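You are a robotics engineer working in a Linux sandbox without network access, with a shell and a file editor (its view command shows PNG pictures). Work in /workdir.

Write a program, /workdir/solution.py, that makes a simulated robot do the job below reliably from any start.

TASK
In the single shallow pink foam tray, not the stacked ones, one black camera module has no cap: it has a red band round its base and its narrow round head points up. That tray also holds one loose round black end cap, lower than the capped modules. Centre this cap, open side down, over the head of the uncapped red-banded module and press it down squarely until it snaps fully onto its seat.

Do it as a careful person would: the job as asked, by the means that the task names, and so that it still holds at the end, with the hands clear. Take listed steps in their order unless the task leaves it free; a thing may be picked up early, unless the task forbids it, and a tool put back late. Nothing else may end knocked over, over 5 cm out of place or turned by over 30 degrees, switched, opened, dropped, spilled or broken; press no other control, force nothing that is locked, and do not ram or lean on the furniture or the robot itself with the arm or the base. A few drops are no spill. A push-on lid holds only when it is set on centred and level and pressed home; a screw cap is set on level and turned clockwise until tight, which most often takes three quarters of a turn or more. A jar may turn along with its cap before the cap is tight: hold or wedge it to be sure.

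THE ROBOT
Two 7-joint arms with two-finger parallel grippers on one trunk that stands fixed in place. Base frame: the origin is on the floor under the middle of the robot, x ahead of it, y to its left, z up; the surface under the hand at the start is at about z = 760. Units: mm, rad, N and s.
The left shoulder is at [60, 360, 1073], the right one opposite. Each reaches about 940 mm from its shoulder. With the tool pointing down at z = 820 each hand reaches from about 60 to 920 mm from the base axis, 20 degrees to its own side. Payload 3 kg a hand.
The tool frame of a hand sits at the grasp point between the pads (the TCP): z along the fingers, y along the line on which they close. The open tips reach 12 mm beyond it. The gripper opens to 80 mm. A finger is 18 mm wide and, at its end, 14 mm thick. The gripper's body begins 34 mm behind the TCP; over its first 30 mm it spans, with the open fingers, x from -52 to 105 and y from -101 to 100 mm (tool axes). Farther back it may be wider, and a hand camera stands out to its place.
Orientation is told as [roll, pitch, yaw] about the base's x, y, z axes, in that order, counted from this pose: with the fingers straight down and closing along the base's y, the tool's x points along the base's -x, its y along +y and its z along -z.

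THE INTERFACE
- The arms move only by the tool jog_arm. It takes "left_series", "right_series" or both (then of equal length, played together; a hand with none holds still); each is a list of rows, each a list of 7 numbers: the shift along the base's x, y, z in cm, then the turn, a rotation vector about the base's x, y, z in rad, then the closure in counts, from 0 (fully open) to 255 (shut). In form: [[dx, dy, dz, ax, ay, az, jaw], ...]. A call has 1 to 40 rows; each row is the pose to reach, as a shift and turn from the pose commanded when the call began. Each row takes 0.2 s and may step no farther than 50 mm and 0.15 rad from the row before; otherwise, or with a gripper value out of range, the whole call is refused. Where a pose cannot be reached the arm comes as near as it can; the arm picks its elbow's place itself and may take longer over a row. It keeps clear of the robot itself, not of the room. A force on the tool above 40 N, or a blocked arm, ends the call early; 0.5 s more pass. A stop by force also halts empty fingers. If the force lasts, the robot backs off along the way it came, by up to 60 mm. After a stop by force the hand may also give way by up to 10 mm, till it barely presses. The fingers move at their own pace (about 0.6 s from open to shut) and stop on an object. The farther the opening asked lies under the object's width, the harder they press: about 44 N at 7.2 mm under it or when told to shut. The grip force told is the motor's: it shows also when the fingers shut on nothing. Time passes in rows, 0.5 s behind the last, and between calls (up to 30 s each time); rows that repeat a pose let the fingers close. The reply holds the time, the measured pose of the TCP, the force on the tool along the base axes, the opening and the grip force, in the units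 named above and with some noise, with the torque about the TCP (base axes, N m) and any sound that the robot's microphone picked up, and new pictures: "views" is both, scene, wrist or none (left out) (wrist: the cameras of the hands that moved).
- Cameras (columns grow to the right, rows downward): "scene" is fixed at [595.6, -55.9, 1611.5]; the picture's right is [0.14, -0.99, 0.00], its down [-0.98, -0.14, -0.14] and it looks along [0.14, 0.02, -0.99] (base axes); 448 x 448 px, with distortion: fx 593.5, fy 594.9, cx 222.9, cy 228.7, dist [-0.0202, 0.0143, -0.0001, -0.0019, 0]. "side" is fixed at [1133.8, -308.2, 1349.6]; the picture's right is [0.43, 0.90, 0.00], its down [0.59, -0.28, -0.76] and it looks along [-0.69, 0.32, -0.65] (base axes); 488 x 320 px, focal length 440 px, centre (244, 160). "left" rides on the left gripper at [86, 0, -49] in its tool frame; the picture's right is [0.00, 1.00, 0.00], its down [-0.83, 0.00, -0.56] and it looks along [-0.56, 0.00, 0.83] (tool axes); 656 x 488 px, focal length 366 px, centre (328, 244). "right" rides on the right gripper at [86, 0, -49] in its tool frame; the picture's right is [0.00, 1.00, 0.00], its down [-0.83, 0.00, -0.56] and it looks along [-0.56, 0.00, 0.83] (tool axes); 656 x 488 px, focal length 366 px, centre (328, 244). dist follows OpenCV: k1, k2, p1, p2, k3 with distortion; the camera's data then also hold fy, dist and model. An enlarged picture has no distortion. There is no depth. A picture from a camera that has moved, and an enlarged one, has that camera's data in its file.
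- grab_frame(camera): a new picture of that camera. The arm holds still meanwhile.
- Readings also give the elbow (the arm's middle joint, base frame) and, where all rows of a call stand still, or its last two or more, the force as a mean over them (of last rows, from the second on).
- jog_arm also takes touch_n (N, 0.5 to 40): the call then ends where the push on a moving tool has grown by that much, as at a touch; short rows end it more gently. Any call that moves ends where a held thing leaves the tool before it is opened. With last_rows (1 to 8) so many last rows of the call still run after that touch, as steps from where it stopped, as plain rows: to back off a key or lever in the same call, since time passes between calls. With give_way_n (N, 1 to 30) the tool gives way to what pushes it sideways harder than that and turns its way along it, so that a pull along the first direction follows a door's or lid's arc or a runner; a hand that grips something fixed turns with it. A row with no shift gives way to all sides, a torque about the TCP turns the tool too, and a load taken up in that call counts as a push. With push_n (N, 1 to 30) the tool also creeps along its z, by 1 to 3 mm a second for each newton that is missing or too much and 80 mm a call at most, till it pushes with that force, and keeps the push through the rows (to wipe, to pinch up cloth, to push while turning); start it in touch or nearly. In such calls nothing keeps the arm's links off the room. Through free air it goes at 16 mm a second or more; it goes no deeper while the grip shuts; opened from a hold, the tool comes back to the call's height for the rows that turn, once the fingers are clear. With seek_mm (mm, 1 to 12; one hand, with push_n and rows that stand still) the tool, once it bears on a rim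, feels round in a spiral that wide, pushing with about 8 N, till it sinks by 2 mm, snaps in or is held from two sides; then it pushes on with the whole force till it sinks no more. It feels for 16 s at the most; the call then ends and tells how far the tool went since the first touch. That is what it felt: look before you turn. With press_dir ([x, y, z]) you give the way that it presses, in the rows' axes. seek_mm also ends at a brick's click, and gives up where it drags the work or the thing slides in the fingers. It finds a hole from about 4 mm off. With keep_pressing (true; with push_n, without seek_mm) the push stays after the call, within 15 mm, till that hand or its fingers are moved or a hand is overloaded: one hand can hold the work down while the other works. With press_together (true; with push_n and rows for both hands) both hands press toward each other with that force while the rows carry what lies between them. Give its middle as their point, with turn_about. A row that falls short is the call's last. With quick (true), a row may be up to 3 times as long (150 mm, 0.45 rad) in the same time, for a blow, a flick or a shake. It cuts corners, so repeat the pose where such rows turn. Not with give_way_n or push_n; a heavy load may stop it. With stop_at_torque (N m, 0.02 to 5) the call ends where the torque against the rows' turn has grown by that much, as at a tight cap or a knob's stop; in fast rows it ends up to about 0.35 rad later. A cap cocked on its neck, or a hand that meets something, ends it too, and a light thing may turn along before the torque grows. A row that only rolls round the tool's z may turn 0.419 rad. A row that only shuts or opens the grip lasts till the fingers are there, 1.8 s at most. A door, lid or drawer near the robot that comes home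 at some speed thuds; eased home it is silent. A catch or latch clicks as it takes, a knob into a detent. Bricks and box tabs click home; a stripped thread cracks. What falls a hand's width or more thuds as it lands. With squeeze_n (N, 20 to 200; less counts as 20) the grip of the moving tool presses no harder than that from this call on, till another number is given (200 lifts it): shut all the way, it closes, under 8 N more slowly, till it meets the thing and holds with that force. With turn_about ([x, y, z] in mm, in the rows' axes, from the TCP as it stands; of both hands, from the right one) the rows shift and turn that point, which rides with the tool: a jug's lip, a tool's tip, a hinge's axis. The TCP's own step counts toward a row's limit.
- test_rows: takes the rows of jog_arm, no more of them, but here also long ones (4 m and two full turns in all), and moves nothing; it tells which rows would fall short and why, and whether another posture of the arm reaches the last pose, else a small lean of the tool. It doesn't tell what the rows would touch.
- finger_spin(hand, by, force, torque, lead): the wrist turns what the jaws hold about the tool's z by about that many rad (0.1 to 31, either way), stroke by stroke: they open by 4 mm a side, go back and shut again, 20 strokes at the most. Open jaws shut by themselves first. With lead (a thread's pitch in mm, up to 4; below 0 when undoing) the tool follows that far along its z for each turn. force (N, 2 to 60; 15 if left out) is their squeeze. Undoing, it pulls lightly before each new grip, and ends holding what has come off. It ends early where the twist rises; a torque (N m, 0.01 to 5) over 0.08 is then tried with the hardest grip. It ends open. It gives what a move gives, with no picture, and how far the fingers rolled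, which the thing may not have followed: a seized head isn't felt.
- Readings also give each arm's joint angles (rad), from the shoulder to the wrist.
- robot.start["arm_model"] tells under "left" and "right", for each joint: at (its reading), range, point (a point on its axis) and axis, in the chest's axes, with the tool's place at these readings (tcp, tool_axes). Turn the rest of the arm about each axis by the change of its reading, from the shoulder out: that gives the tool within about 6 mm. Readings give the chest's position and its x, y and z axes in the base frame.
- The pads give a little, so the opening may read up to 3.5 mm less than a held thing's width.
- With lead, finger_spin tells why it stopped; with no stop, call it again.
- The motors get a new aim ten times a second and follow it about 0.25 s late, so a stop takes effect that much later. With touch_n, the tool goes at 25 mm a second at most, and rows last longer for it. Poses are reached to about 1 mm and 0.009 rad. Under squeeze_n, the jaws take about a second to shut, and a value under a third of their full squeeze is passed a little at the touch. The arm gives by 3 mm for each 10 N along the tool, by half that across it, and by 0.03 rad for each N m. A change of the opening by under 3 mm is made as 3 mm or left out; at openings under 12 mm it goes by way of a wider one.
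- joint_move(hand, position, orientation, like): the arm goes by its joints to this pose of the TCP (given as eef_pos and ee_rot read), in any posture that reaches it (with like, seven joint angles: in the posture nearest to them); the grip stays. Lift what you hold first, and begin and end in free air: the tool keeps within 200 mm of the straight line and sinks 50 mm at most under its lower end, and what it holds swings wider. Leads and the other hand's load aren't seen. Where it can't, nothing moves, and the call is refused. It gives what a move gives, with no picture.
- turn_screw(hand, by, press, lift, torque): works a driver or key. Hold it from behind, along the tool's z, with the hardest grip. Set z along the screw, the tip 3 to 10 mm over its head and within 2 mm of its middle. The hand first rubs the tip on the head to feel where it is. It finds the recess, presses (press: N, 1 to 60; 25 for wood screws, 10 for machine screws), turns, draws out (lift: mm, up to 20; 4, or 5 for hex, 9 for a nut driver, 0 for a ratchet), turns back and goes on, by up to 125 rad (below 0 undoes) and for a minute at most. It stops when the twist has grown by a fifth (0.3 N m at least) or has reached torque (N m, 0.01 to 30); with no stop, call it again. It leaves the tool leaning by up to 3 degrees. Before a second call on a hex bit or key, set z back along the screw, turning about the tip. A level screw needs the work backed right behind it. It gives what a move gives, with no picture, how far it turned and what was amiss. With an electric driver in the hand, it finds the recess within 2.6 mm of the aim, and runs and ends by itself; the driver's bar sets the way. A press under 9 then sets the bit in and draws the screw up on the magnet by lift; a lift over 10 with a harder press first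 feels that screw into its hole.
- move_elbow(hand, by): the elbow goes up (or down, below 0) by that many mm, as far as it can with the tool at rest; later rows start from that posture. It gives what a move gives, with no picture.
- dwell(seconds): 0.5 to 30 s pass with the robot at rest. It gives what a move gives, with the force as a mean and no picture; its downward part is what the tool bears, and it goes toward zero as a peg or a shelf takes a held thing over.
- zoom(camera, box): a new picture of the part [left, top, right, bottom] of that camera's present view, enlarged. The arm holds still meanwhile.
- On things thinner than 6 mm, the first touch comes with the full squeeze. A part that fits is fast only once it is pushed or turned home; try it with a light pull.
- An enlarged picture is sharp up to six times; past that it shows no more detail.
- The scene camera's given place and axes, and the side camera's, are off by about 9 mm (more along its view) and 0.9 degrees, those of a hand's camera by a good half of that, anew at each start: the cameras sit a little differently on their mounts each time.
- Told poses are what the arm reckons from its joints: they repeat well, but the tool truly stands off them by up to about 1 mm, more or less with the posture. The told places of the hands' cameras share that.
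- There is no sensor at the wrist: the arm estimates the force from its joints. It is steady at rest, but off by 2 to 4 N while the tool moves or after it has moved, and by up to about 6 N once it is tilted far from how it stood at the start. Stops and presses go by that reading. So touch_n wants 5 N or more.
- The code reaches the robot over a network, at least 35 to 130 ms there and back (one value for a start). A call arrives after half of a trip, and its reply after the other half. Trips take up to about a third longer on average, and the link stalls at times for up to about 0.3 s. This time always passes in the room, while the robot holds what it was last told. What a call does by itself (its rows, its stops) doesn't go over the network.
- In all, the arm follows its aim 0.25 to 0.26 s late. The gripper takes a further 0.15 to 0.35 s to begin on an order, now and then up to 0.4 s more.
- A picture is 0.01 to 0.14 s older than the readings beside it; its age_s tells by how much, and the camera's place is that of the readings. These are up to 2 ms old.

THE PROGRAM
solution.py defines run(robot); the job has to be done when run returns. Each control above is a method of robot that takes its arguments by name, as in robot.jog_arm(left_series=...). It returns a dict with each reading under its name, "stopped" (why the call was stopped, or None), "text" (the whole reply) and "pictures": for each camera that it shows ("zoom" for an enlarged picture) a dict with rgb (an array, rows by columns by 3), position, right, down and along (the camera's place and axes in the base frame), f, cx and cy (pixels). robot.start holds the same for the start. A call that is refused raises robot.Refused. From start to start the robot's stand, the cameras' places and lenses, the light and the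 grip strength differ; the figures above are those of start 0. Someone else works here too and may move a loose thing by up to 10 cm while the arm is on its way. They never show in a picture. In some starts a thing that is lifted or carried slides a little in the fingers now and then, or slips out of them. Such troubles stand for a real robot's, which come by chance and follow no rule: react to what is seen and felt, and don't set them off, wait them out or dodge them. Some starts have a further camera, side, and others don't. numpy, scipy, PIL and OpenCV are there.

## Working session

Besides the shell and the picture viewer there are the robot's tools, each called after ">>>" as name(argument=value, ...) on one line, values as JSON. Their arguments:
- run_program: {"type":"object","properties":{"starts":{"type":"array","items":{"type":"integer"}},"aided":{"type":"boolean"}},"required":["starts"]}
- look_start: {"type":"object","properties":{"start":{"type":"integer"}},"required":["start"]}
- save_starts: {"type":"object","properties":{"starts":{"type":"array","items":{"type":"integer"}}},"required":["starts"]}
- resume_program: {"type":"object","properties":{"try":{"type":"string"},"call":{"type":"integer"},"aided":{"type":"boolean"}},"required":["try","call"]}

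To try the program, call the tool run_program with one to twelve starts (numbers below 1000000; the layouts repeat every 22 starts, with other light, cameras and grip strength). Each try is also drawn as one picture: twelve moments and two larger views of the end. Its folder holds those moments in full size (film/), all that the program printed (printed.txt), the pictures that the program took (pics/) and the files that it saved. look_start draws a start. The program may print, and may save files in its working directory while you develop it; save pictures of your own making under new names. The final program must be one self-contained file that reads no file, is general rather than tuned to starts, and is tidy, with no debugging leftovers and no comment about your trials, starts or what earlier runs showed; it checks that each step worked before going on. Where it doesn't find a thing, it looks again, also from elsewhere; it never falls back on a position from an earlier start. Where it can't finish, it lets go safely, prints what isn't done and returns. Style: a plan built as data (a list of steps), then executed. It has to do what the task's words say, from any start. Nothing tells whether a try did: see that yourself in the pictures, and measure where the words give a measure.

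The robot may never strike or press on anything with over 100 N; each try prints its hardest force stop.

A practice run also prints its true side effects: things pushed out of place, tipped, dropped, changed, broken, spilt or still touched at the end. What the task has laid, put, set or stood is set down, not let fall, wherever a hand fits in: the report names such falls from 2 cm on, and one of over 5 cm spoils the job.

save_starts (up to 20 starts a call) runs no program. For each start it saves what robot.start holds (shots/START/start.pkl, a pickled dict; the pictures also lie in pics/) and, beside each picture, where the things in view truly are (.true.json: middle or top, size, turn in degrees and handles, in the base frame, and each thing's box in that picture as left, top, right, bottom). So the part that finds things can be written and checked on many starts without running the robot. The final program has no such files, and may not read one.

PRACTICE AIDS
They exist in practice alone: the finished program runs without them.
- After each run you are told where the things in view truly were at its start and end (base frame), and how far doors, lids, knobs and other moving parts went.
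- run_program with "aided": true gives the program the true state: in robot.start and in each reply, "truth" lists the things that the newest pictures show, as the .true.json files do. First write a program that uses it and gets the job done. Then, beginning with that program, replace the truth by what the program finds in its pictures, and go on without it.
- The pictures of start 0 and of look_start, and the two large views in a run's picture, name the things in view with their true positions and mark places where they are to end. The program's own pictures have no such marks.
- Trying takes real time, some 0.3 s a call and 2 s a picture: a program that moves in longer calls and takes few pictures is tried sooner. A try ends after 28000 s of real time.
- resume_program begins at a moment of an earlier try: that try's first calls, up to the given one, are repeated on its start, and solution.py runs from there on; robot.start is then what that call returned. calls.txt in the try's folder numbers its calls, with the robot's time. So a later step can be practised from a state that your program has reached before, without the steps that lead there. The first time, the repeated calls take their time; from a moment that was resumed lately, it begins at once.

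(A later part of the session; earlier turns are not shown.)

>>> run_program(starts=[0], aided=true)

```text
start 0: the program ran to its end; ended at 14 s after 16 calls; force stops 0; side effects: none; picture: runs/002_start0/film.png
truly, at the start (base frame, mm): red-banded reject module middle [790.0, -100.0, 778.0], turned -90.0 degrees; round cap middle [757.0, -251.0, 785.0], turned 80.0 degrees; round cap middle [764.0, -216.0, 785.0], turned -150.0 degrees; camera module middle [757.0, -251.0, 778.0], turned 80.0 degrees; camera module middle [764.0, -216.0, 778.0], turned -150.0 degrees; round cap middle [800.0, -10.0, 774.0], turned -90.0 degrees; round cap middle [789.0, -253.0, 785.0], turned -140.0 degrees; round cap middle [798.0, -208.0, 785.0], turned -145.0 degrees; camera module middle [789.0, -253.0, 778.0], turned -140.0 degrees; camera module middle [798.0, -208.0, 778.0], turned -145.0 degrees; camera module middle [878.0, -336.0, 823.0], turned -97.0 degrees; camera module middle [878.0, -369.0, 823.0], turned -81.0 degrees; foam stacking tray middle [960.0, 377.0, 918.0], turned -90.0 degrees; foam channel tray middle [959.0, 392.0, 953.0], turned -88.0 degrees; foam stacking tray middle [931.0, 359.0, 782.0], turned -88.0 degrees; foam stacking tray middle [964.0, 374.0, 872.0], turned -91.0 degrees
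truly, at the end (base frame, mm): red-banded reject module middle [790.0, -100.0, 778.0], turned -90.0 degrees; round cap middle [800.0, -10.0, 774.0], turned -90.0 degrees; round cap middle [798.0, -208.0, 785.0], turned -145.0 degrees; foam work tray middle [931.0, -101.0, 774.0], turned -90.0 degrees; camera module middle [798.0, -208.0, 778.0], turned -145.0 degrees; round cap middle [764.0, -216.0, 785.0], turned -150.0 degrees; camera module middle [764.0, -216.0, 778.0], turned -150.0 degrees; round cap middle [757.0, -251.0, 785.0], turned 80.0 degrees; round cap middle [789.0, -253.0, 785.0], turned -140.0 degrees; camera module middle [757.0, -251.0, 778.0], turned 80.0 degrees; camera module middle [789.0, -253.0, 778.0], turned -140.0 degrees; round cap middle [1041.0, 60.0, 785.0], turned -160.0 degrees; camera module middle [1041.0, 60.0, 778.0], turned -160.0 degrees; camera module middle [878.0, -336.0, 823.0], turned -97.0 degrees; round cap middle [1068.0, 60.0, 785.0], turned 160.0 degrees; camera module middle [912.0, -336.0, 823.0], turned -93.0 degrees
ast pose from here)', 'right hand would fall short': 'row 1, 2, 3, 4 (row 1: the arm is stretched; short by 80.0 mm and 0.0 rad; no clear posture reaches the last pose from here)', 'truth': [{'name': 'red-banded reject module', 'centre': [790.0, -100.0, 778.0], 'size': [25.0, 25.0, 20.0], 'yaw': -90.0, 'tilt': 0, 'foot_top_z': [768.0, 788.0]}, {'name': 'round cap', 'centre': [800.0, -10.0, 774.0], 'size': [24.0, 24.0, 11.0], 'yaw': -90.0, 'tilt': 0, 'foot_top_z': [768.0, 779.0]}, {'name': 'round cap', 'centre': [798.0, -208.0, 785.0], 'size': [24.0, 24.0, 11.0], 'yaw': -145.0, 'tilt': 0, 'foot_top_z': [779.0, 790.0]}, {'name': 'foam work tray', 'centre': [931.0, -101.0, 774.0], 'size': [384.0, 440.0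, 28.0], 'yaw': -90.0, 'tilt': 0, 'foot_top_z': [760.0, 788.0]}, {'name': 'camera module', 'centre': [798.0, -208.0, 778.0], 'size': [25.0, 25.0, 20.0], 'yaw': -145.0, 'tilt': 0, 'foot_top_z': [768.0, 788.0]}, {'name': 'round cap', 'centre': [764.0, -216.0, 785.0], 'size': [24.0, 24.0, 11.0], 'yaw': -150.0, 'tilt': 0, 'foot_top_z': [779.0, 790.0]}, {'name': 'camera module', 'centre': [764.0, -216.0, 778.0], 'size': [25.0, 25.0, 20.0], 'yaw': -150.0, 'tilt': 0, 'foot_top_z': [768.0, 788.0]}, {'name': 'round cap', 'centre': [757.0, -251.0, 785.0], 'size': [24.0, 24.0, 11.0], 'yaw': 80.0, 'tilt': 0, 'foot_top_z': [779.0, 790.0]}, {'name': 'round cap', 'centre': [789.0, -253.0, 785.0], 'size': [24.0, 24.0, 11.0], 'yaw': -140.0, 'tilt': 0, 'foot_top_z': [779.0, 790.0]}, {'name': 'camera module', 'centre': [757.0, -251.0, 778.0], 'size': [25.0, 25.0, 20.0], 'yaw': 80.0, 'tilt': 0, 'foot_top_z': [768.0, 788.0]}, {'name': 'camera module', 'centre': [789.0, -253.0, 778.0], 'size': [25.0, 25.0, 20.0], 'yaw': -140.0, 'tilt': 0, 'foot_top_z': [768.0, 788.0]}, {'name': 'round cap', 'centre': [1041.0, 60.0, 785.0], 'size': [24.0, 24.0, 11.0], 'yaw': -160.0, 'tilt': 0, 'foot_top_z': [779.0, 790.0]}, {'name': 'camera module', 'centre': [1041.0, 60.0, 778.0], 'size': [25.0, 25.0, 20.0], 'yaw': -160.0, 'tilt': 0, 'foot_top_z': [768.0, 788.0]}, {'name': 'camera module', 'centre': [878.0, -336.0, 823.0], 'size': [25.0, 25.0, 20.0], 'yaw': -97.0, 'tilt': 0, 'foot_top_z': [813.0, 833.0]}, {'name': 'round cap', 'centre': [1068.0, 60.0, 785.0], 'size': [24.0, 24.0, 11.0], 'yaw': 160.0, 'tilt': 0, 'foot_top_z': [779.0, 790.0]}, {'name': 'camera module', 'centre': [912.0, -336.0, 823.0], 'size': [25.0, 25.0, 20.0], 'yaw': -93.0, 'tilt': 0, 'foot_top_z': [813.0, 833.0]}], 'pictures': {}}
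```

```bash
cd /workdir; ls -R runs/002_start0; cut -c1-600 runs/002_start0/printed.txt; cat runs/002_start0/calls.txt | cut -c1-200
```

```text
runs/002_start0:
calls.txt
film
film.png
log.pkl
pics
printed.txt
solution.py

runs/002_start0/film:
00_0s.png
01_0s.png
02_3s.png
03_3s.png
04_3s.png
05_8s.png
06_8s.png
07_14s.png
08_14s.png
09_14s.png
10_14s.png
11_14s.png

runs/002_start0/pics:
000_left.json
000_left.png
000_right.json
000_right.png
000_scene.json
000_scene.png
000_side.json
000_side.png
001_right.json
001_right.png
001_scene.json
001_scene.png
002_right.json
002_right.png
003_zoom.json
003_zoom.png
004_right.json
004_right.png
005_zoom.json
005_zoom.png
006_right.json
006_right.png
007_zoom.json
007_zoom.png
010_right.json
010_right.png
011_zoom.json
011_zoom.png
012_right.json
012_right.png
013_zoom.json
013_zoom.png
014_right.json
014_right.png
015_zoom.json
015_zoom.png
go [800, -80, 950] (0, 0, 0) -> [800.2, -79.9, 949.7] [0.0, -0.002, 0.0] None [0.319, 1.005, 0.091, 0.822, -0.08, 1.318, 0.387] [2.2, -1.9, -0.2]
time: 2.8
left_eef_pos: [609.2, 168.2, 966.8]
left_ee_rot: [0.0, 0.0, 0.0]
left_contact_force: [-0.2, -1.0, 0.3]
left_mean force: [-0.25, -1.02, 0.24]
left_torque: [0.15, -0.02, 0.03]
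left_grip_width: 80.0
left_gripper_force: 0.1
left_joint angles: [0.25, 0.222, 0.089, 2.066, -0.026, 0.855, 0.353]
left_elbow: [202.9, 316.0, 1363.1]
right_eef_pos: [800.2, -79.9, 949.7]
right_ee_rot: [0.0, -0.002, 0.0]
right_contact_force: [2.2, -1.9, -0.2]
right_mean force: [1.32, -1.43, 0.37]
right_torque: [0.33, 0.1, 0.02]
right_grip_width: 80.0
right_gripper_force: 0.0
right_joint angles: [0.319, 1.005, 0.091, 0.822, -0.08, 1.318, 0.387]
right_elbow: [352.8, -255.1, 1172.9]
right joints allow a turn about the tool's z of: [1.745, -4.189]
chest position: [0.0, 0.1, 1073.1]
chest axes: [[1.0, 0.0, 0.0], [0.0, 1.0, 0.0], [0.0, 0.0, 1.0]]
go [ 810. -100.  848.] (0, 0, 0) -> [809.9, -99.9, 847.6] [0.0, -0.002, 0.0] None [0.293, 1.131, 0.08, 0.857, -0.08, 1.157, 0.361] [1.1, -1.1, -0.9]
4.07 times; it has an f, cx and cy of its own {'position': array([ 724.1, -100.1,  894.9]), 'right': array([ 4.e-04,  1.e+00, -2.e-04]), 'down': array([ 8.267e-01, -3.000e-04,  5.626e-01]), 'along': array([ 5.626e-01, -5.000e-04, -8.267e-01]), 'f': 1486.8, 'cx': 328.0, 'cy': 370.1, 'age_s': 0.022} (488, 656, 3)
go [ 790. -100.  808.] (0, 0, 0) -> [789.7, -100.0, 808.3] [0.0, -0.002, 0.0] None [0.295, 1.08, 0.08, 1.052, -0.084, 1.011, 0.377] [0.4, -1.7, -1.0]
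4.07 times; it has an f, cx and cy of its own {'position': array([ 703.8, -100.3,  855.4]), 'right': array([-0.,  1.,  0.]), 'down': array([8.267e-01, 1.000e-04, 5.627e-01]), 'along': array([ 0.5627,  0.    , -0.8267]), 'f': 1486.8, 'cx': 328.0, 'cy': -122.0, 'age_s': 0.025} (488, 656, 3)
go [ 790. -100.  793.] (0, 0, 0) -> [790.1, -100.0, 793.2] [0.0, -0.002, 0.0] None [0.297, 1.112, 0.079, 1.035, -0.086, 0.997, 0.377] [0.3, -2.7, -1.1]
4.07 times; it has an f, cx and cy of its own {'position': array([ 703.9, -100.1,  840.6]), 'right': array([ 3.e-04,  1.e+00, -1.e-04]), 'down': array([ 8.267e-01, -2.000e-04,  5.627e-01]), 'along': array([ 5.627e-01, -3.000e-04, -8.267e-01]), 'f': 1486.8, 'cx': 328.0, 'cy': -288.7, 'age_s': 0.04} (488, 656, 3)
go [ 790. -100.  848.] (0, 0, 0) -> [790.1, -99.8, 848.4] [0.0, -0.002, 0.0] None [0.293, 1.012, 0.082, 1.07, -0.08, 1.061, 0.375] [0.9, -1.3, -1.3]
go [820. -10. 844.] (0, 0, 0) -> [805.4, -50.8, 845.6] [-0.002, 0.0, 0.0] None [0.37, 1.316, 0.077, 0.52, -0.079, 1.307, 0.41] [0.4, -2.0, 0.4]
4.07 times; it has an f, cx and cy of its own {'position': array([719.1, -50.9, 893.1]), 'right': array([-0.e+00,  1.e+00, -8.e-04]), 'down': array([8.270e-01, 5.000e-04, 5.622e-01]), 'along': array([ 5.622e-01, -7.000e-04, -8.270e-01]), 'f': 1486.8, 'cx': -94.9, 'cy': 248.1, 'age_s': 0.024} (488, 656, 3)
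go [800. -10. 804.] (0, 0, 0) -> [785.6, -50.7, 805.6] [0.0, -0.002, 0.0] None [0.377, 1.169, 0.051, 0.892, -0.054, 1.08, 0.422] [1.8, -1.7, -1.7]
4.07 times; it has an f, cx and cy of its own {'position': array([699.6, -51. , 852.8]), 'right': array([1.e-04, 1.e+00, 0.e+00]), 'down': array([ 8.265e-01, -1.000e-04,  5.629e-01]), 'along': array([ 0.5629, -0.    , -0.8265]), 'f': 1486.8, 'cx': -172.2, 'cy': -227.7, 'age_s': 0.027} (488, 656, 3)
go [800. -10. 789.] (0, 0, 0) -> [786.7, -50.1, 799.5] [-0.018, -0.007, -0.005] None [0.386, 1.194, 0.04, 0.862, -0.063, 1.086, 0.436] [-2.1, -1.2, 14.5]
4.07 times; it has an f, cx and cy of its own {'position': array([700.1, -49.2, 846.3]), 'right': array([ 0.0053,  0.9998, -0.0167]), 'down': array([0.823, 0.005, 0.568]), 'along': array([ 0.568 , -0.0168, -0.8228]), 'f': 1486.8, 'cx': -196.6, 'cy': -284.7, 'age_s': 0.019} (488, 656, 3)
go [800. -10. 844.] (0, 0, 0) -> [785.9, -50.2, 846.0] [0.0, -0.002, 0.0] None [0.377, 1.1, 0.052, 0.916, -0.052, 1.126, 0.422] [-0.4, -1.0, 0.0]
{'stopped': None, 'text': 'right hand would fall short: row 1, 2, 3, 4 (row 1: the arm is stretched; short by 80.0 mm and 0.0 rad; no clear posture reaches the last pose from here)', 'right hand would fall short': 'row 1, 2, 3, 4 (row 1: the arm is stretched; short by 80.0 mm and 0.0 rad; no clear posture reaches the last pose from here)', 'truth': [{'name': 'red-banded reject module', 'centre': [790.0, -100.0, 778.0], 'size': [25.0, 25.0, 20.0], 'yaw': -90.0, 'tilt': 0, 'foot_top_z': [768.0, 788.0]}, {'name': 'round cap', 'centre': [800.0, -10.0, 774.0], 'size': [24.0, 24.0, 11.0], 'yaw': -90
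1 2.8 s jog_arm
2 4.4 s jog_arm
3 4.5 s zoom
4 5.8 s jog_arm
5 5.9 s zoom
6 7.1 s jog_arm
7 7.1 s zoom
8 8.5 s jog_arm
9 9.6 s jog_arm
10 9.7 s zoom
11 11.0 s jog_arm
12 11.1 s zoom
13 12.2 s jog_arm
14 12.3 s zoom
15 13.7 s jog_arm
16 13.7 s test_rows
```

View /workdir/runs/002_start0/film.png

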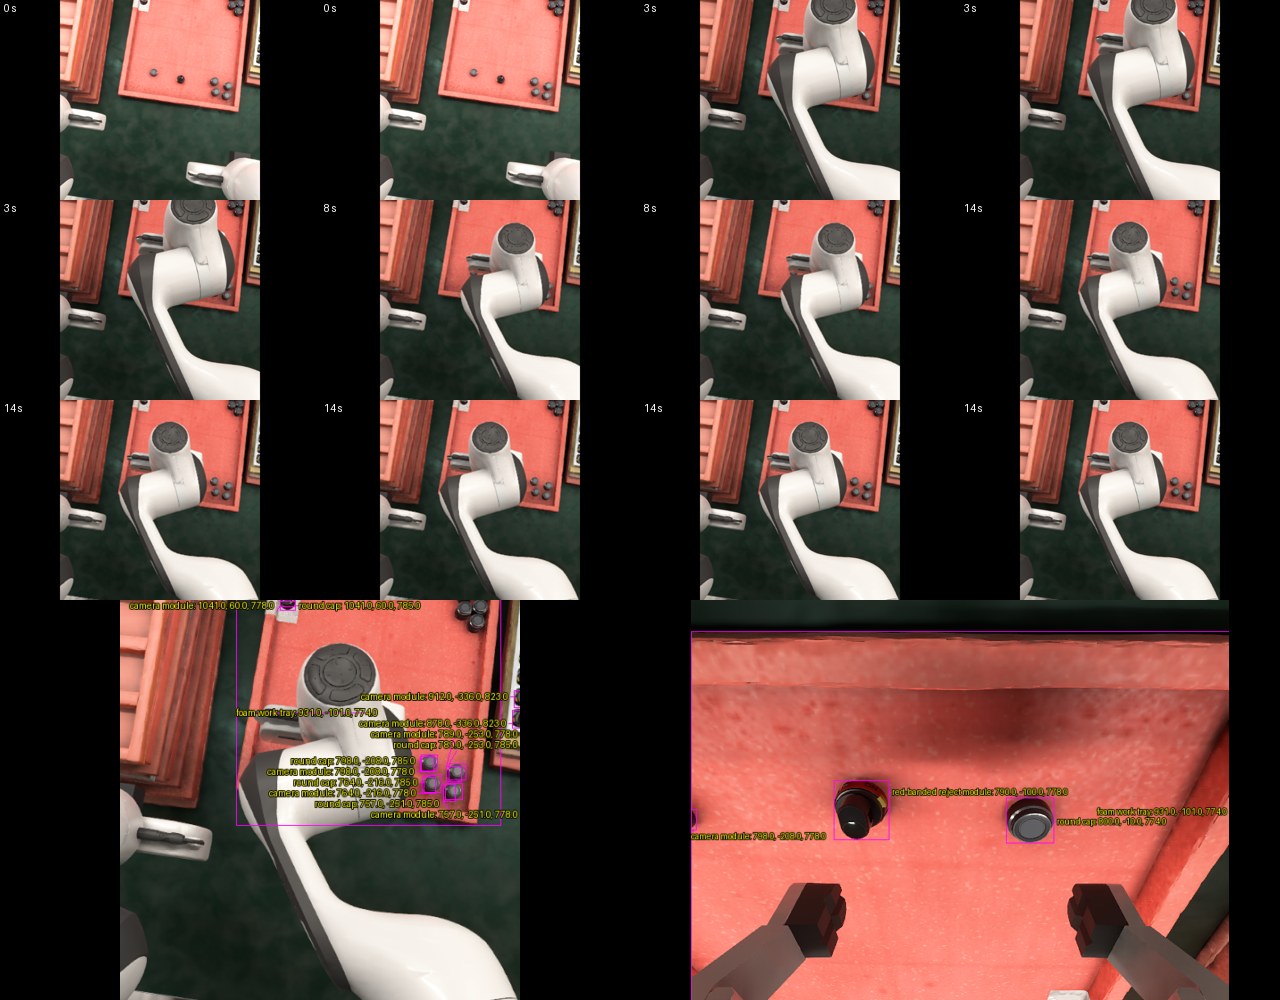

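```bash
cd /workdir; python3 - <<'E'
import cv2,numpy as np
p='runs/002_start0/pics/'
ims=[cv2.imread(p+n+'.png') for n in ('001_right','002_right','003_zoom','006_right','007_zoom','013_zoom')]
cv2.imwrite('dev/a.png',np.vstack([np.hstack(ims[:3]),np.hstack(ims[3:])]))
E
```

```text
(no output)
```

View /workdir/dev/a.png

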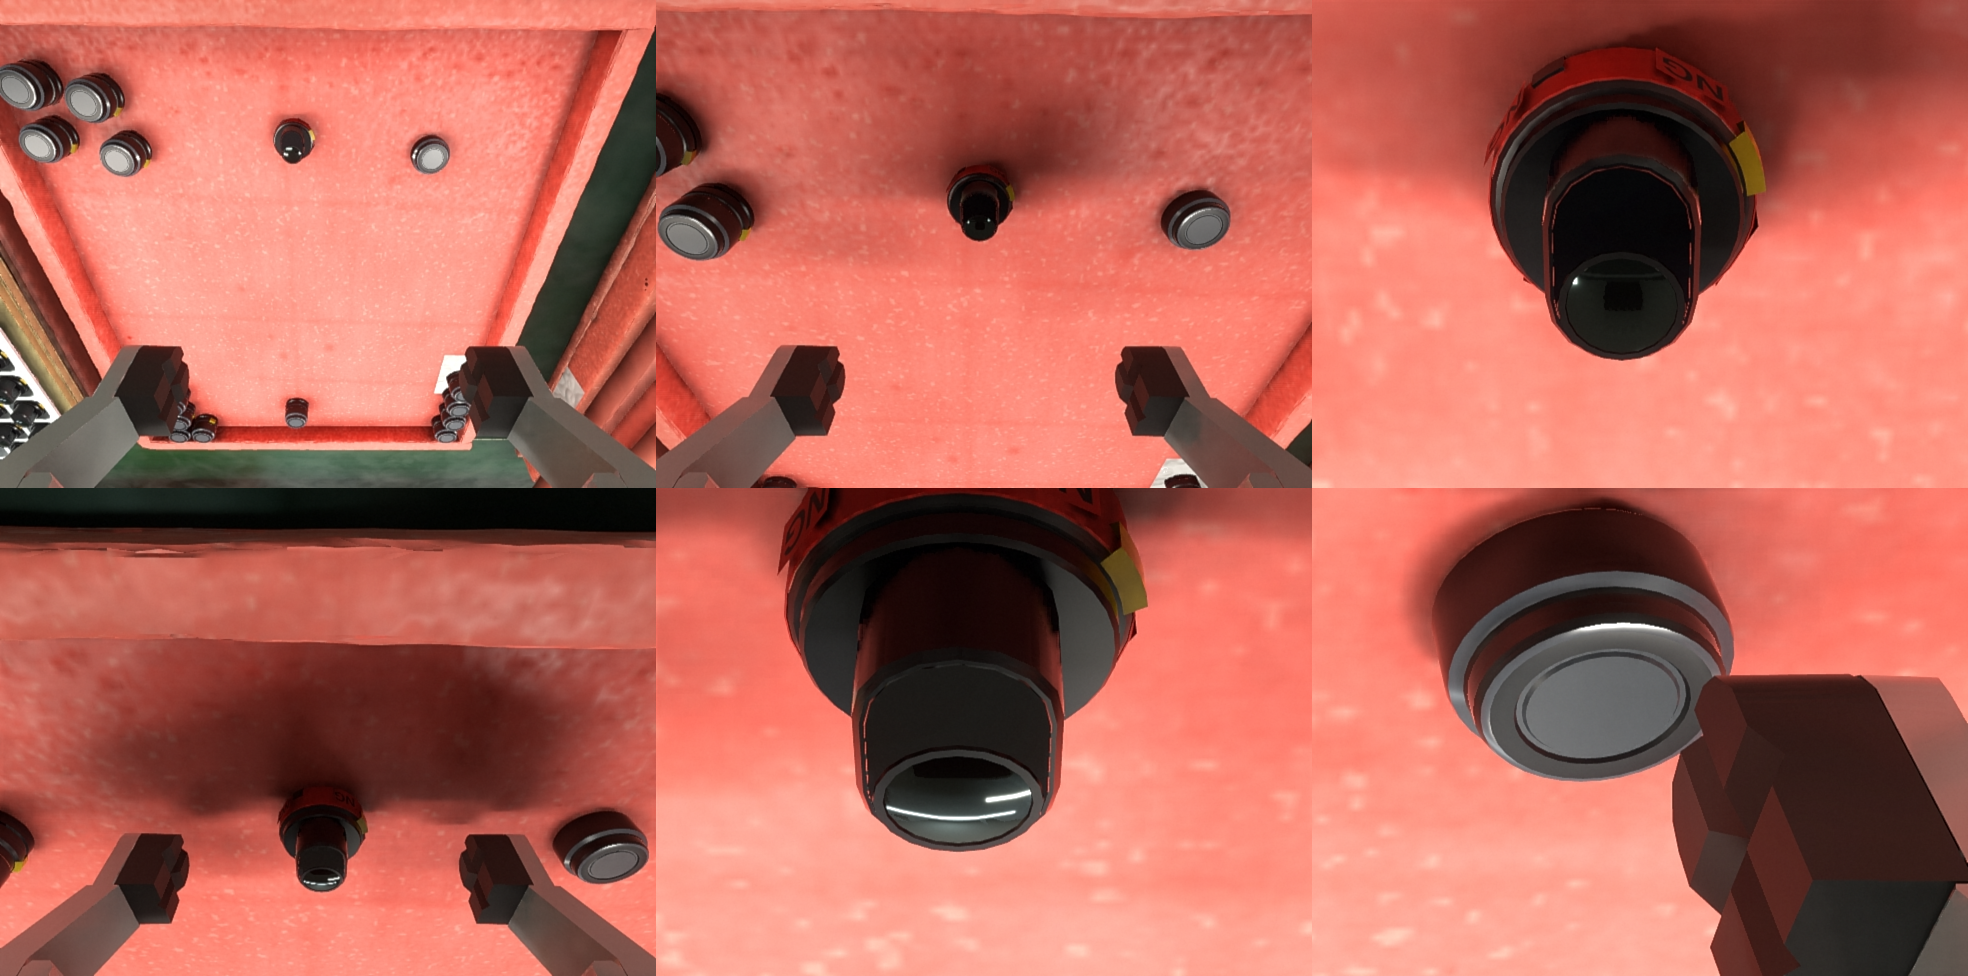

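```bash
cd /workdir; cat > dev/base.py <<'E'
import numpy as np, pickle
from scipy.spatial.transform import Rotation as Rot
R0=np.diag([-1.,1,-1])
class Arm:
    def __init__(s, robot, side):
        s.r=robot; s.side=side; s.last=robot.start; s.jaw=0; s.log=[]
        s.rpy=np.array(robot.start[side+'_ee_rot'],float)
        if s.rpy[2]<-1.8: s.rpy[2]+=2*np.pi
    def get(s,k): return s.last[s.side+'_'+k]
    @property
    def p(s): return np.array(s.get('eef_pos'),float)
    def jog(s,rows,**kw):
        rows=[[float(x) for x in r] for r in rows]
        s.last=s.r.jog_arm(**{s.side+'_series':rows},**kw); s.log.append(s.last)
        e=np.array(s.get('ee_rot')); e[2]+=2*np.pi*round((s.rpy[2]-e[2])/(2*np.pi)); s.rpy=e
        extra=[l for l in s.last['text'].split('\n') if not l.startswith(('left','right','chest','time'))]
        print(s.side,s.last['time'],s.get('eef_pos'),s.get('ee_rot'),s.last['stopped'],'q4',s.get('joint angles')[3],'F',s.last.get(s.side+'_mean force',s.get('contact_force')),'w',s.get('grip_width'),s.get('gripper_force'),extra)
        return s.last
    def go(s,p,rpy=None,jaw=None,step=35,hold=2,**kw):
        if jaw is not None: s.jaw=jaw
        p=np.array(p,float); rpy=s.rpy.copy() if rpy is None else np.array(rpy,float)
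        if abs(rpy[2]-s.rpy[2])>2.5: s.go((p+s.p)/2,(rpy+s.rpy)/2,hold=0)
        d=p-s.p; e=rpy-s.rpy; Ri=Rot.from_euler('xyz',s.rpy).inv()
        n=int(max(1,np.ceil(np.linalg.norm(d)/step),np.ceil(np.linalg.norm(e)/0.13)))
        rows=[[*(d*k/n/10),*(Rot.from_euler('xyz',s.rpy+e*k/n)*Ri).as_rotvec(),s.jaw] for k in range(1,n+1)]; rows+=[rows[-1]]*hold
        s.rpy=rpy
        return s.jog(rows,**kw)
    def still(s,n=3,jaw=None,**kw):
        if jaw is not None: s.jaw=jaw
        return s.jog([[0,0,0,0,0,0,s.jaw]]*n,**kw)
    def zoom(s,P,mm=24):
        pic=s.last['pictures'][s.side]; u,v=proj(pic,P); h=max(41,mm*pic['f']/np.linalg.norm(np.array(P)-pic['position']))
        w=h*656/488; u=np.clip(u,w,656-w); v=np.clip(v,h,488-h)
        z=s.r.zoom(camera=s.side,box=[int(u-w),int(v-h),int(u+w),int(v+h)]); s.log.append(z); return z
def proj(pic,P):
    d=np.array(P)-pic['position']; z=d@pic['along']
    return pic['cx']+pic['f']*(d@pic['right'])/z, pic['cy']+pic['f']*(d@pic['down'])/z
def things(r):
    T=r['truth']; red=[np.array(t['centre']) for t in T if 'red' in t['name']][0]
    caps=[t for t in T if t['name']=='round cap' and (t['centre'][2]<780 or np.hypot(*(t['centre']-red)[:2])<15)]
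    return red,(caps[0] if caps else None)
def lean(P,tilt,dh=0,sy=-360):
    return np.array([0,np.radians(tilt),np.arctan2(P[1]-sy,P[0]-60)+np.pi+np.radians(dh)])
def jawfor(w): return 255*(1-w/80)
E
cat dev/base.py > solution.py; cat >> solution.py <<'E'
def run(robot):
    a=Arm(robot,'right'); l=Arm(robot,'left')
    l.go([420,380,1080])
    a.go([720,-80,950],[0,0,0.3],views='wrist'); red,cap=things(a.last); print(red,cap); cap=np.array(cap['centre'])
    a.zoom(red); a.zoom(cap)
    mid=(red+cap)/2
    a.go(mid+(-60,-20,110),[0,0,1.9],views='wrist'); a.zoom(red); a.zoom(cap)
    a.go(mid+(-60,-20,110),lean(mid,20),views='wrist'); a.zoom(red); a.zoom(cap)
    red,cap=things(a.last); print(red,cap); cap=np.array(cap['centre'])
    a.go(red+(-15,-5,50),lean(red,20),views='wrist'); a.zoom(red)
    a.go(cap+(-15,-5,50),lean(cap,20),jaw=jawfor(50),views='wrist'); a.zoom(cap)
    red,cap=things(a.last); print(red,cap); cap=np.array(cap['centre'])
    o=lean(cap,20); out=-np.array([np.cos(o[2]),np.sin(o[2]),0])
    g=cap+out*0; g[2]=792
    a.go(g,o,views='wrist'); a.zoom(cap)
    g[2]=775
    a.go(g,o,step=1,touch_n=6,hold=0,views='wrist'); a.zoom(cap)
    a.still()
    a.go(a.p+(0,0,2),views='wrist')
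    a.still(6,jaw=255,views='wrist'); a.zoom(cap); print(things(a.last))
    g=a.p
    a.go(a.p+(0,0,45),o,step=10,views='wrist'); a.zoom(a.p-(0,0,8)); print(things(a.last))
    o2=lean(red,20); t=np.array([red[0],red[1],g[2]+32])
    a.go(t+(0,0,13),o2,views='wrist'); a.zoom(a.p-(0,0,18),32)
    a.go(t-(0,0,8),o2,views='wrist'); a.zoom(a.p-(0,0,12),30); print(things(a.last))
    a.go(t-(0,0,28),o2,step=1,hold=0,touch_n=6,views='wrist'); a.zoom(a.p-(0,0,12),30); print(things(a.last))
    for k in range(8):
        a.jog([[0,0,-.1,0,0,0,255]]*4,views='wrist'); print(things(a.last))
        if a.get('contact_force')[2]>30: break
    a.zoom(a.p-(0,0,12),30)
    a.still(5,jaw=jawfor(50),views='wrist'); print(things(a.last))
    a.go(a.p+(0,0,40),views='wrist'); a.zoom(red); print(things(a.last))
    pickle.dump(a.log,open('log.pkl','wb'))
E
```

```text
(no output)
```

>>> run_program(starts=[0], aided=true)

```text
start 0: the program ran to its end; ended at 50 s after 42 calls; force stops 0; side effects: none; picture: runs/003_start0/film.png
truly, at the start (base frame, mm): red-banded reject module middle [790.0, -100.0, 778.0], turned -90.0 degrees; round cap middle [757.0, -251.0, 785.0], turned 80.0 degrees; round cap middle [764.0, -216.0, 785.0], turned -150.0 degrees; camera module middle [757.0, -251.0, 778.0], turned 80.0 degrees; camera module middle [764.0, -216.0, 778.0], turned -150.0 degrees; round cap middle [800.0, -10.0, 774.0], turned -90.0 degrees; round cap middle [789.0, -253.0, 785.0], turned -140.0 degrees; round cap middle [798.0, -208.0, 785.0], turned -145.0 degrees; camera module middle [789.0, -253.0, 778.0], turned -140.0 degrees; camera module middle [798.0, -208.0, 778.0], turned -145.0 degrees; camera module middle [878.0, -336.0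, 823.0], turned -97.0 degrees; camera module middle [878.0, -369.0, 823.0], turned -81.0 degrees; foam stacking tray middle [960.0, 377.0, 918.0], turned -90.0 degrees; foam channel tray middle [959.0, 392.0, 953.0], turned -88.0 degrees; foam stacking tray middle [931.0, 359.0, 782.0], turned -88.0 degrees; foam stacking tray middle [964.0, 374.0, 872.0], turned -91.0 degrees
truly, at the end (base frame, mm): red-banded reject module middle [791.0, -99.0, 778.0], turned -90.0 degrees; round cap middle [791.0, -99.0, 786.0], turned -96.0 degrees; round cap middle [798.0, -208.0, 785.0], turned -145.0 degrees; camera module middle [798.0, -208.0, 778.0], turned -145.0 degrees; round cap middle [764.0, -216.0, 785.0], turned -150.0 degrees; camera module middle [764.0, -216.0, 778.0], turned -150.0 degrees; foam work tray middle [931.0, -101.0, 774.0], turned -90.0 degrees; round cap middle [789.0, -253.0, 785.0], turned -140.0 degrees; round cap middle [757.0, -251.0, 785.0], turned 80.0 degrees; camera module middle [789.0, -253.0, 778.0], turned -140.0 degrees; camera module middle [757.0, -251.0, 778.0], turned 80.0 degrees; camera module middle [878.0, -336.0, 823.0], turned -97.0 degrees; camera module middle [912.0, -336.0, 823.0], turned -93.0 degrees; camera module middle [945.0, -336.0, 823.0], turned -93.0 degrees; round cap middle [1041.0, 60.0, 785.0], turned -160.0 degrees; camera module middle [1041.0, 60.0, 778.0], turned -160.0 degrees
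: 2, 'foot_top_z': [780.0, 792.0]})
right 37.2 [790.4, -99.4, 795.9] [0.002, 0.351, -2.803] None q4 1.417 F [0.08, -1.71, 2.65] w 24.8 44.1 []
(array([790., -99., 778.]), {'name': 'round cap', 'centre': [790.0, -99.0, 786.0], 'size': [24.0, 24.0, 11.0], 'yaw': -96.0, 'tilt': 2, 'foot_top_z': [780.0, 792.0]})
right 38.6 [790.7, -99.2, 795.7] [0.002, 0.351, -2.803] None q4 1.415 F [-0.11, -1.59, 4.33] w 24.8 44.3 []
(array([790., -99., 778.]), {'name': 'round cap', 'centre': [790.0, -99.0, 786.0], 'size': [24.0, 24.0, 11.0], 'yaw': -96.0, 'tilt': 2, 'foot_top_z': [779.0, 792.0]})
right 39.9 [790.3, -99.7, 795.4] [0.002, 0.353, -2.803] None q4 1.419 F [0.84, -1.05, 6.14] w 24.8 44.1 []
(array([790., -99., 778.]), {'name': 'round cap', 'centre': [790.0, -99.0, 786.0], 'size': [24.0, 24.0, 11.0], 'yaw': -96.0, 'tilt': 2, 'foot_top_z': [779.0, 792.0]})
right 41.3 [790.8, -99.6, 795.4] [0.004, 0.353, -2.803] None q4 1.415 F [-0.14, -2.67, 7.86] w 24.8 44.4 []
(array([791., -99., 778.]), {'name': 'round cap', 'centre': [791.0, -99.0, 785.0], 'size': [24.0, 24.0, 11.0], 'yaw': -96.0, 'tilt': 2, 'foot_top_z': [779.0, 792.0]})
right 42.7 [790.8, -99.4, 795.2] [0.004, 0.354, -2.803] None q4 1.415 F [0.41, -2.39, 9.43] w 24.8 43.9 []
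(array([791., -99., 778.]), {'name': 'round cap', 'centre': [791.0, -99.0, 785.0], 'size': [24.0, 24.0, 11.0], 'yaw': -96.0, 'tilt': 2, 'foot_top_z': [779.0, 792.0]})
right 44.0 [791.1, -99.3, 795.1] [0.0, 0.354, -2.803] None q4 1.414 F [0.44, -2.52, 10.42] w 24.8 44.6 []
(array([791., -99., 778.]), {'name': 'round cap', 'centre': [791.0, -99.0, 785.0], 'size': [24.0, 24.0, 11.0], 'yaw': -96.0, 'tilt': 2, 'foot_top_z': [779.0, 791.0]})
right 45.4 [791.1, -99.1, 795.1] [0.0, 0.354, -2.803] None q4 1.414 F [0.86, -2.48, 10.4] w 24.8 44.2 []
(array([791., -99., 778.]), {'name': 'round cap', 'centre': [791.0, -99.0, 785.0], 'size': [24.0, 24.0, 11.0], 'yaw': -96.0, 'tilt': 2, 'foot_top_z': [779.0, 791.0]})
right 48.3 [790.8, -98.9, 796.1] [0.0, 0.354, -2.803] None q4 1.417 F [2.84, -2.42, -0.15] w 49.6 0.0 []
(array([791., -99., 778.]), {'name': 'round cap', 'centre': [791.0, -99.0, 786.0], 'size': [24.0, 24.0, 11.0], 'yaw': -96.0, 'tilt': 0, 'foot_top_z': [780.0, 792.0]})
right 49.6 [790.0, -99.9, 827.7] [-0.001, 0.346, -2.803] None q4 1.449 F [0.65, -1.28, -0.08] w 49.6 0.1 []
(array([791., -99., 778.]), {'name': 'round cap', 'centre': [791.0, -99.0, 786.0], 'size': [24.0, 24.0, 11.0], 'yaw': -96.0, 'tilt': 0, 'foot_top_z': [780.0, 792.0]})
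```

```bash
cd /workdir; cut -c1-220 runs/003_start0/printed.txt | head -40; ls runs/003_start0/pics/*.png | xargs -n1 basename | tr '\n' ' '
cat > dev/sheet.py <<'E'
import sys,cv2,numpy as np,glob,os
d=sys.argv[1]; cols=int(sys.argv[2]); sc=float(sys.argv[3]); names=sys.argv[4:]
ims=[]
for n in names:
    for f in sorted(glob.glob(f'{d}/pics/{n}*.png')):
        im=cv2.imread(f); c=np.zeros((488,656,3),np.uint8); c[:im.shape[0],:im.shape[1]]=im[:488,:656]
        c=cv2.resize(c,None,fx=sc,fy=sc,interpolation=cv2.INTER_AREA); cv2.putText(c,os.path.basename(f)[:-4],(4,16),0,.55,(0,255,255),2); ims.append(c)
while len(ims)%cols: ims.append(ims[0]*0)
cv2.imwrite('dev/a.png',np.vstack([np.hstack(ims[i:i+cols]) for i in range(0,len(ims),cols)]))
E
python3 dev/sheet.py runs/003_start0 5 0.55 00[2-9] 01 02 03 04
```

```text
left 2.8 [419.8, 380.1, 1079.9] [0.0, 0.0, 0.0] None q4 2.62 F [-0.44, -0.96, 0.24] w 80.0 0.0 []
right 5.1 [719.6, -79.9, 949.5] [-0.002, 0.002, 0.302] None q4 1.454 F [0.1, -1.27, -1.2] w 80.0 0.0 []
[ 790. -100.  778.] {'name': 'round cap', 'centre': [800.0, -10.0, 774.0], 'size': [24.0, 24.0, 11.0], 'yaw': -90.0, 'tilt': 0, 'foot_top_z': [768.0, 779.0]}
right 8.8 [735.7, -75.3, 886.1] [0.0, 0.0, 1.899] None q4 1.375 F [0.25, -1.88, -0.56] w 80.0 0.0 []
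right 12.5 [734.5, -74.9, 886.4] [0.0, 0.349, -2.749] None q4 1.695 F [-0.02, -1.09, -0.47] w 80.0 0.0 []
[ 790. -100.  778.] {'name': 'round cap', 'centre': [800.0, -10.0, 774.0], 'size': [24.0, 24.0, 11.0], 'yaw': -90.0, 'tilt': 0, 'foot_top_z': [768.0, 779.0]}
right 14.2 [775.1, -104.6, 827.9] [0.0, 0.347, -2.801] None q4 1.532 F [0.86, -1.44, -1.37] w 80.0 0.0 []
right 15.8 [785.3, -14.9, 824.1] [0.0, 0.349, -2.702] None q4 1.278 F [1.21, -1.62, -0.07] w 49.9 0.1 []
[ 790. -100.  778.] {'name': 'round cap', 'centre': [800.0, -10.0, 774.0], 'size': [24.0, 24.0, 11.0], 'yaw': -90.0, 'tilt': 0, 'foot_top_z': [768.0, 779.0]}
right 17.2 [800.0, -10.2, 792.1] [0.002, 0.347, -2.691] None q4 1.129 F [1.01, -1.68, -1.13] w 49.9 0.0 []
right 20.9 [799.8, -9.4, 782.8] [0.0, 0.348, -2.704] stopped in row 15 (right hand): the force on the tool changed by as much as was asked; the commanded pose now lies on the row's line, as far along as the tool got q4 1
right 22.1 [799.9, -9.5, 782.8] [0.0, 0.349, -2.704] None q4 1.115 F [0.09, -0.71, -0.35] w 49.9 0.1 []
right 23.2 [799.8, -9.8, 784.7] [0.0, 0.349, -2.704] None q4 1.119 F [1.51, -0.99, -1.1] w 49.9 0.0 []
right 25.4 [799.8, -9.7, 784.6] [0.0, 0.349, -2.704] None q4 1.119 F [1.54, -1.04, -1.21] w 24.8 44.0 []
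(array([ 790., -100.,  778.]), {'name': 'round cap', 'centre': [800.0, -9.0, 775.0], 'size': [24.0, 24.0, 11.0], 'yaw': -90.0, 'tilt': 2, 'foot_top_z': [769.0, 781.0]})
right 27.4 [799.8, -10.2, 829.7] [0.002, 0.349, -2.697] None q4 1.176 F [1.4, -2.99, 0.05] w 24.8 43.5 []
(array([ 790., -100.,  778.]), None)
right 29.0 [790.0, -100.4, 829.2] [-0.005, 0.347, -2.799] None q4 1.45 F [0.42, -2.28, -0.73] w 24.8 44.5 []
right 30.2 [790.0, -99.3, 808.4] [0.005, 0.354, -2.796] None q4 1.435 F [1.13, -2.36, -0.42] w 24.8 44.1 []
(array([ 790., -100.,  778.]), {'name': 'round cap', 'centre': [790.0, -99.0, 798.0], 'size': [24.0, 24.0, 11.0], 'yaw': -96.0, 'tilt': 2, 'foot_top_z': [792.0, 805.0]})
right 34.4 [790.4, -99.6, 796.2] [0.004, 0.349, -2.803] stopped in row 18 (right hand): the force on the tool changed by as much as was asked; the commanded pose now lies on the row's line, as far along as the tool got q
(array([790., -99., 778.]), {'name': 'round cap', 'centre': [790.0, -99.0, 786.0], 'size': [24.0, 24.0, 11.0], 'yaw': -96.0, 'tilt': 2, 'foot_top_z': [780.0, 792.0]})
right 35.8 [790.4, -99.5, 796.0] [0.004, 0.349, -2.803] None q4 1.417 F [0.08, -1.44, 1.3] w 24.8 43.3 []
(array([790., -99., 778.]), {'name': 'round cap', 'centre': [790.0, -99.0, 786.0], 'size': [24.0, 24.0, 11.0], 'yaw': -96.0, 'tilt': 2, 'foot_top_z': [780.0, 792.0]})
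right 37.2 [790.4, -99.4, 795.9] [0.002, 0.351, -2.803] None q4 1.417 F [0.08, -1.71, 2.65] w 24.8 44.1 []
(array([790., -99., 778.]), {'name': 'round cap', 'centre': [790.0, -99.0, 786.0], 'size': [24.0, 24.0, 11.0], 'yaw': -96.0, 'tilt': 2, 'foot_top_z': [780.0, 792.0]})
right 38.6 [790.7, -99.2, 795.7] [0.002, 0.351, -2.803] None q4 1.415 F [-0.11, -1.59, 4.33] w 24.8 44.3 []
(array([790., -99., 778.]), {'name': 'round cap', 'centre': [790.0, -99.0, 786.0], 'size': [24.0, 24.0, 11.0], 'yaw': -96.0, 'tilt': 2, 'foot_top_z': [779.0, 792.0]})
right 39.9 [790.3, -99.7, 795.4] [0.002, 0.353, -2.803] None q4 1.419 F [0.84, -1.05, 6.14] w 24.8 44.1 []
(array([790., -99., 778.]), {'name': 'round cap', 'centre': [790.0, -99.0, 786.0], 'size': [24.0, 24.0, 11.0], 'yaw': -96.0, 'tilt': 2, 'foot_top_z': [779.0, 792.0]})
right 41.3 [790.8, -99.6, 795.4] [0.004, 0.353, -2.803] None q4 1.415 F [-0.14, -2.67, 7.86] w 24.8 44.4 []
(array([791., -99., 778.]), {'name': 'round cap', 'centre': [791.0, -99.0, 785.0], 'size': [24.0, 24.0, 11.0], 'yaw': -96.0, 'tilt': 2, 'foot_top_z': [779.0, 792.0]})
right 42.7 [790.8, -99.4, 795.2] [0.004, 0.354, -2.803] None q4 1.415 F [0.41, -2.39, 9.43] w 24.8 43.9 []
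(array([791., -99., 778.]), {'name': 'round cap', 'centre': [791.0, -99.0, 785.0], 'size': [24.0, 24.0, 11.0], 'yaw': -96.0, 'tilt': 2, 'foot_top_z': [779.0, 792.0]})
right 44.0 [791.1, -99.3, 795.1] [0.0, 0.354, -2.803] None q4 1.414 F [0.44, -2.52, 10.42] w 24.8 44.6 []
(array([791., -99., 778.]), {'name': 'round cap', 'centre': [791.0, -99.0, 785.0], 'size': [24.0, 24.0, 11.0], 'yaw': -96.0, 'tilt': 2, 'foot_top_z': [779.0, 791.0]})
right 45.4 [791.1, -99.1, 795.1] [0.0, 0.354, -2.803] None q4 1.414 F [0.86, -2.48, 10.4] w 24.8 44.2 []
(array([791., -99., 778.]), {'name': 'round cap', 'centre': [791.0, -99.0, 785.0], 'size': [24.0, 24.0, 11.0], 'yaw': -96.0, 'tilt': 2, 'foot_top_z': [779.0, 791.0]})
right 48.3 [790.8, -98.9, 796.1] [0.0, 0.354, -2.803] None q4 1.417 F [2.84, -2.42, -0.15] w 49.6 0.0 []
(array([791., -99., 778.]), {'name': 'round cap', 'centre': [791.0, -99.0, 786.0], 'size': [24.0, 24.0, 11.0], 'yaw': -96.0, 'tilt': 0, 'foot_top_z': [780.0, 792.0]})
000_left.png 000_right.png 000_scene.png 000_side.png 002_right.png 004_zoom.png 005_zoom.png 006_right.png 007_zoom.png 008_zoom.png 009_right.png 011_zoom.png 012_zoom.png 013_right.png 014_zoom.png 015_right.png 016_zoom.png 017_right.png 018_zoom.png 019_right.png 021_zoom.png 023_right.png 024_right.png 025_zoom.png 026_right.png 028_zoom.png 029_right.png 030_zoom.png 031_right.png 032_zoom.png 033_right.png 035_zoom.png 036_right.png 037_right.png 038_right.png 039_right.png 041_right.png 042_right.png 043_right.png 044_right.png 046_zoom.png 047_right.png 048_right.png 049_zoom.png 
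```

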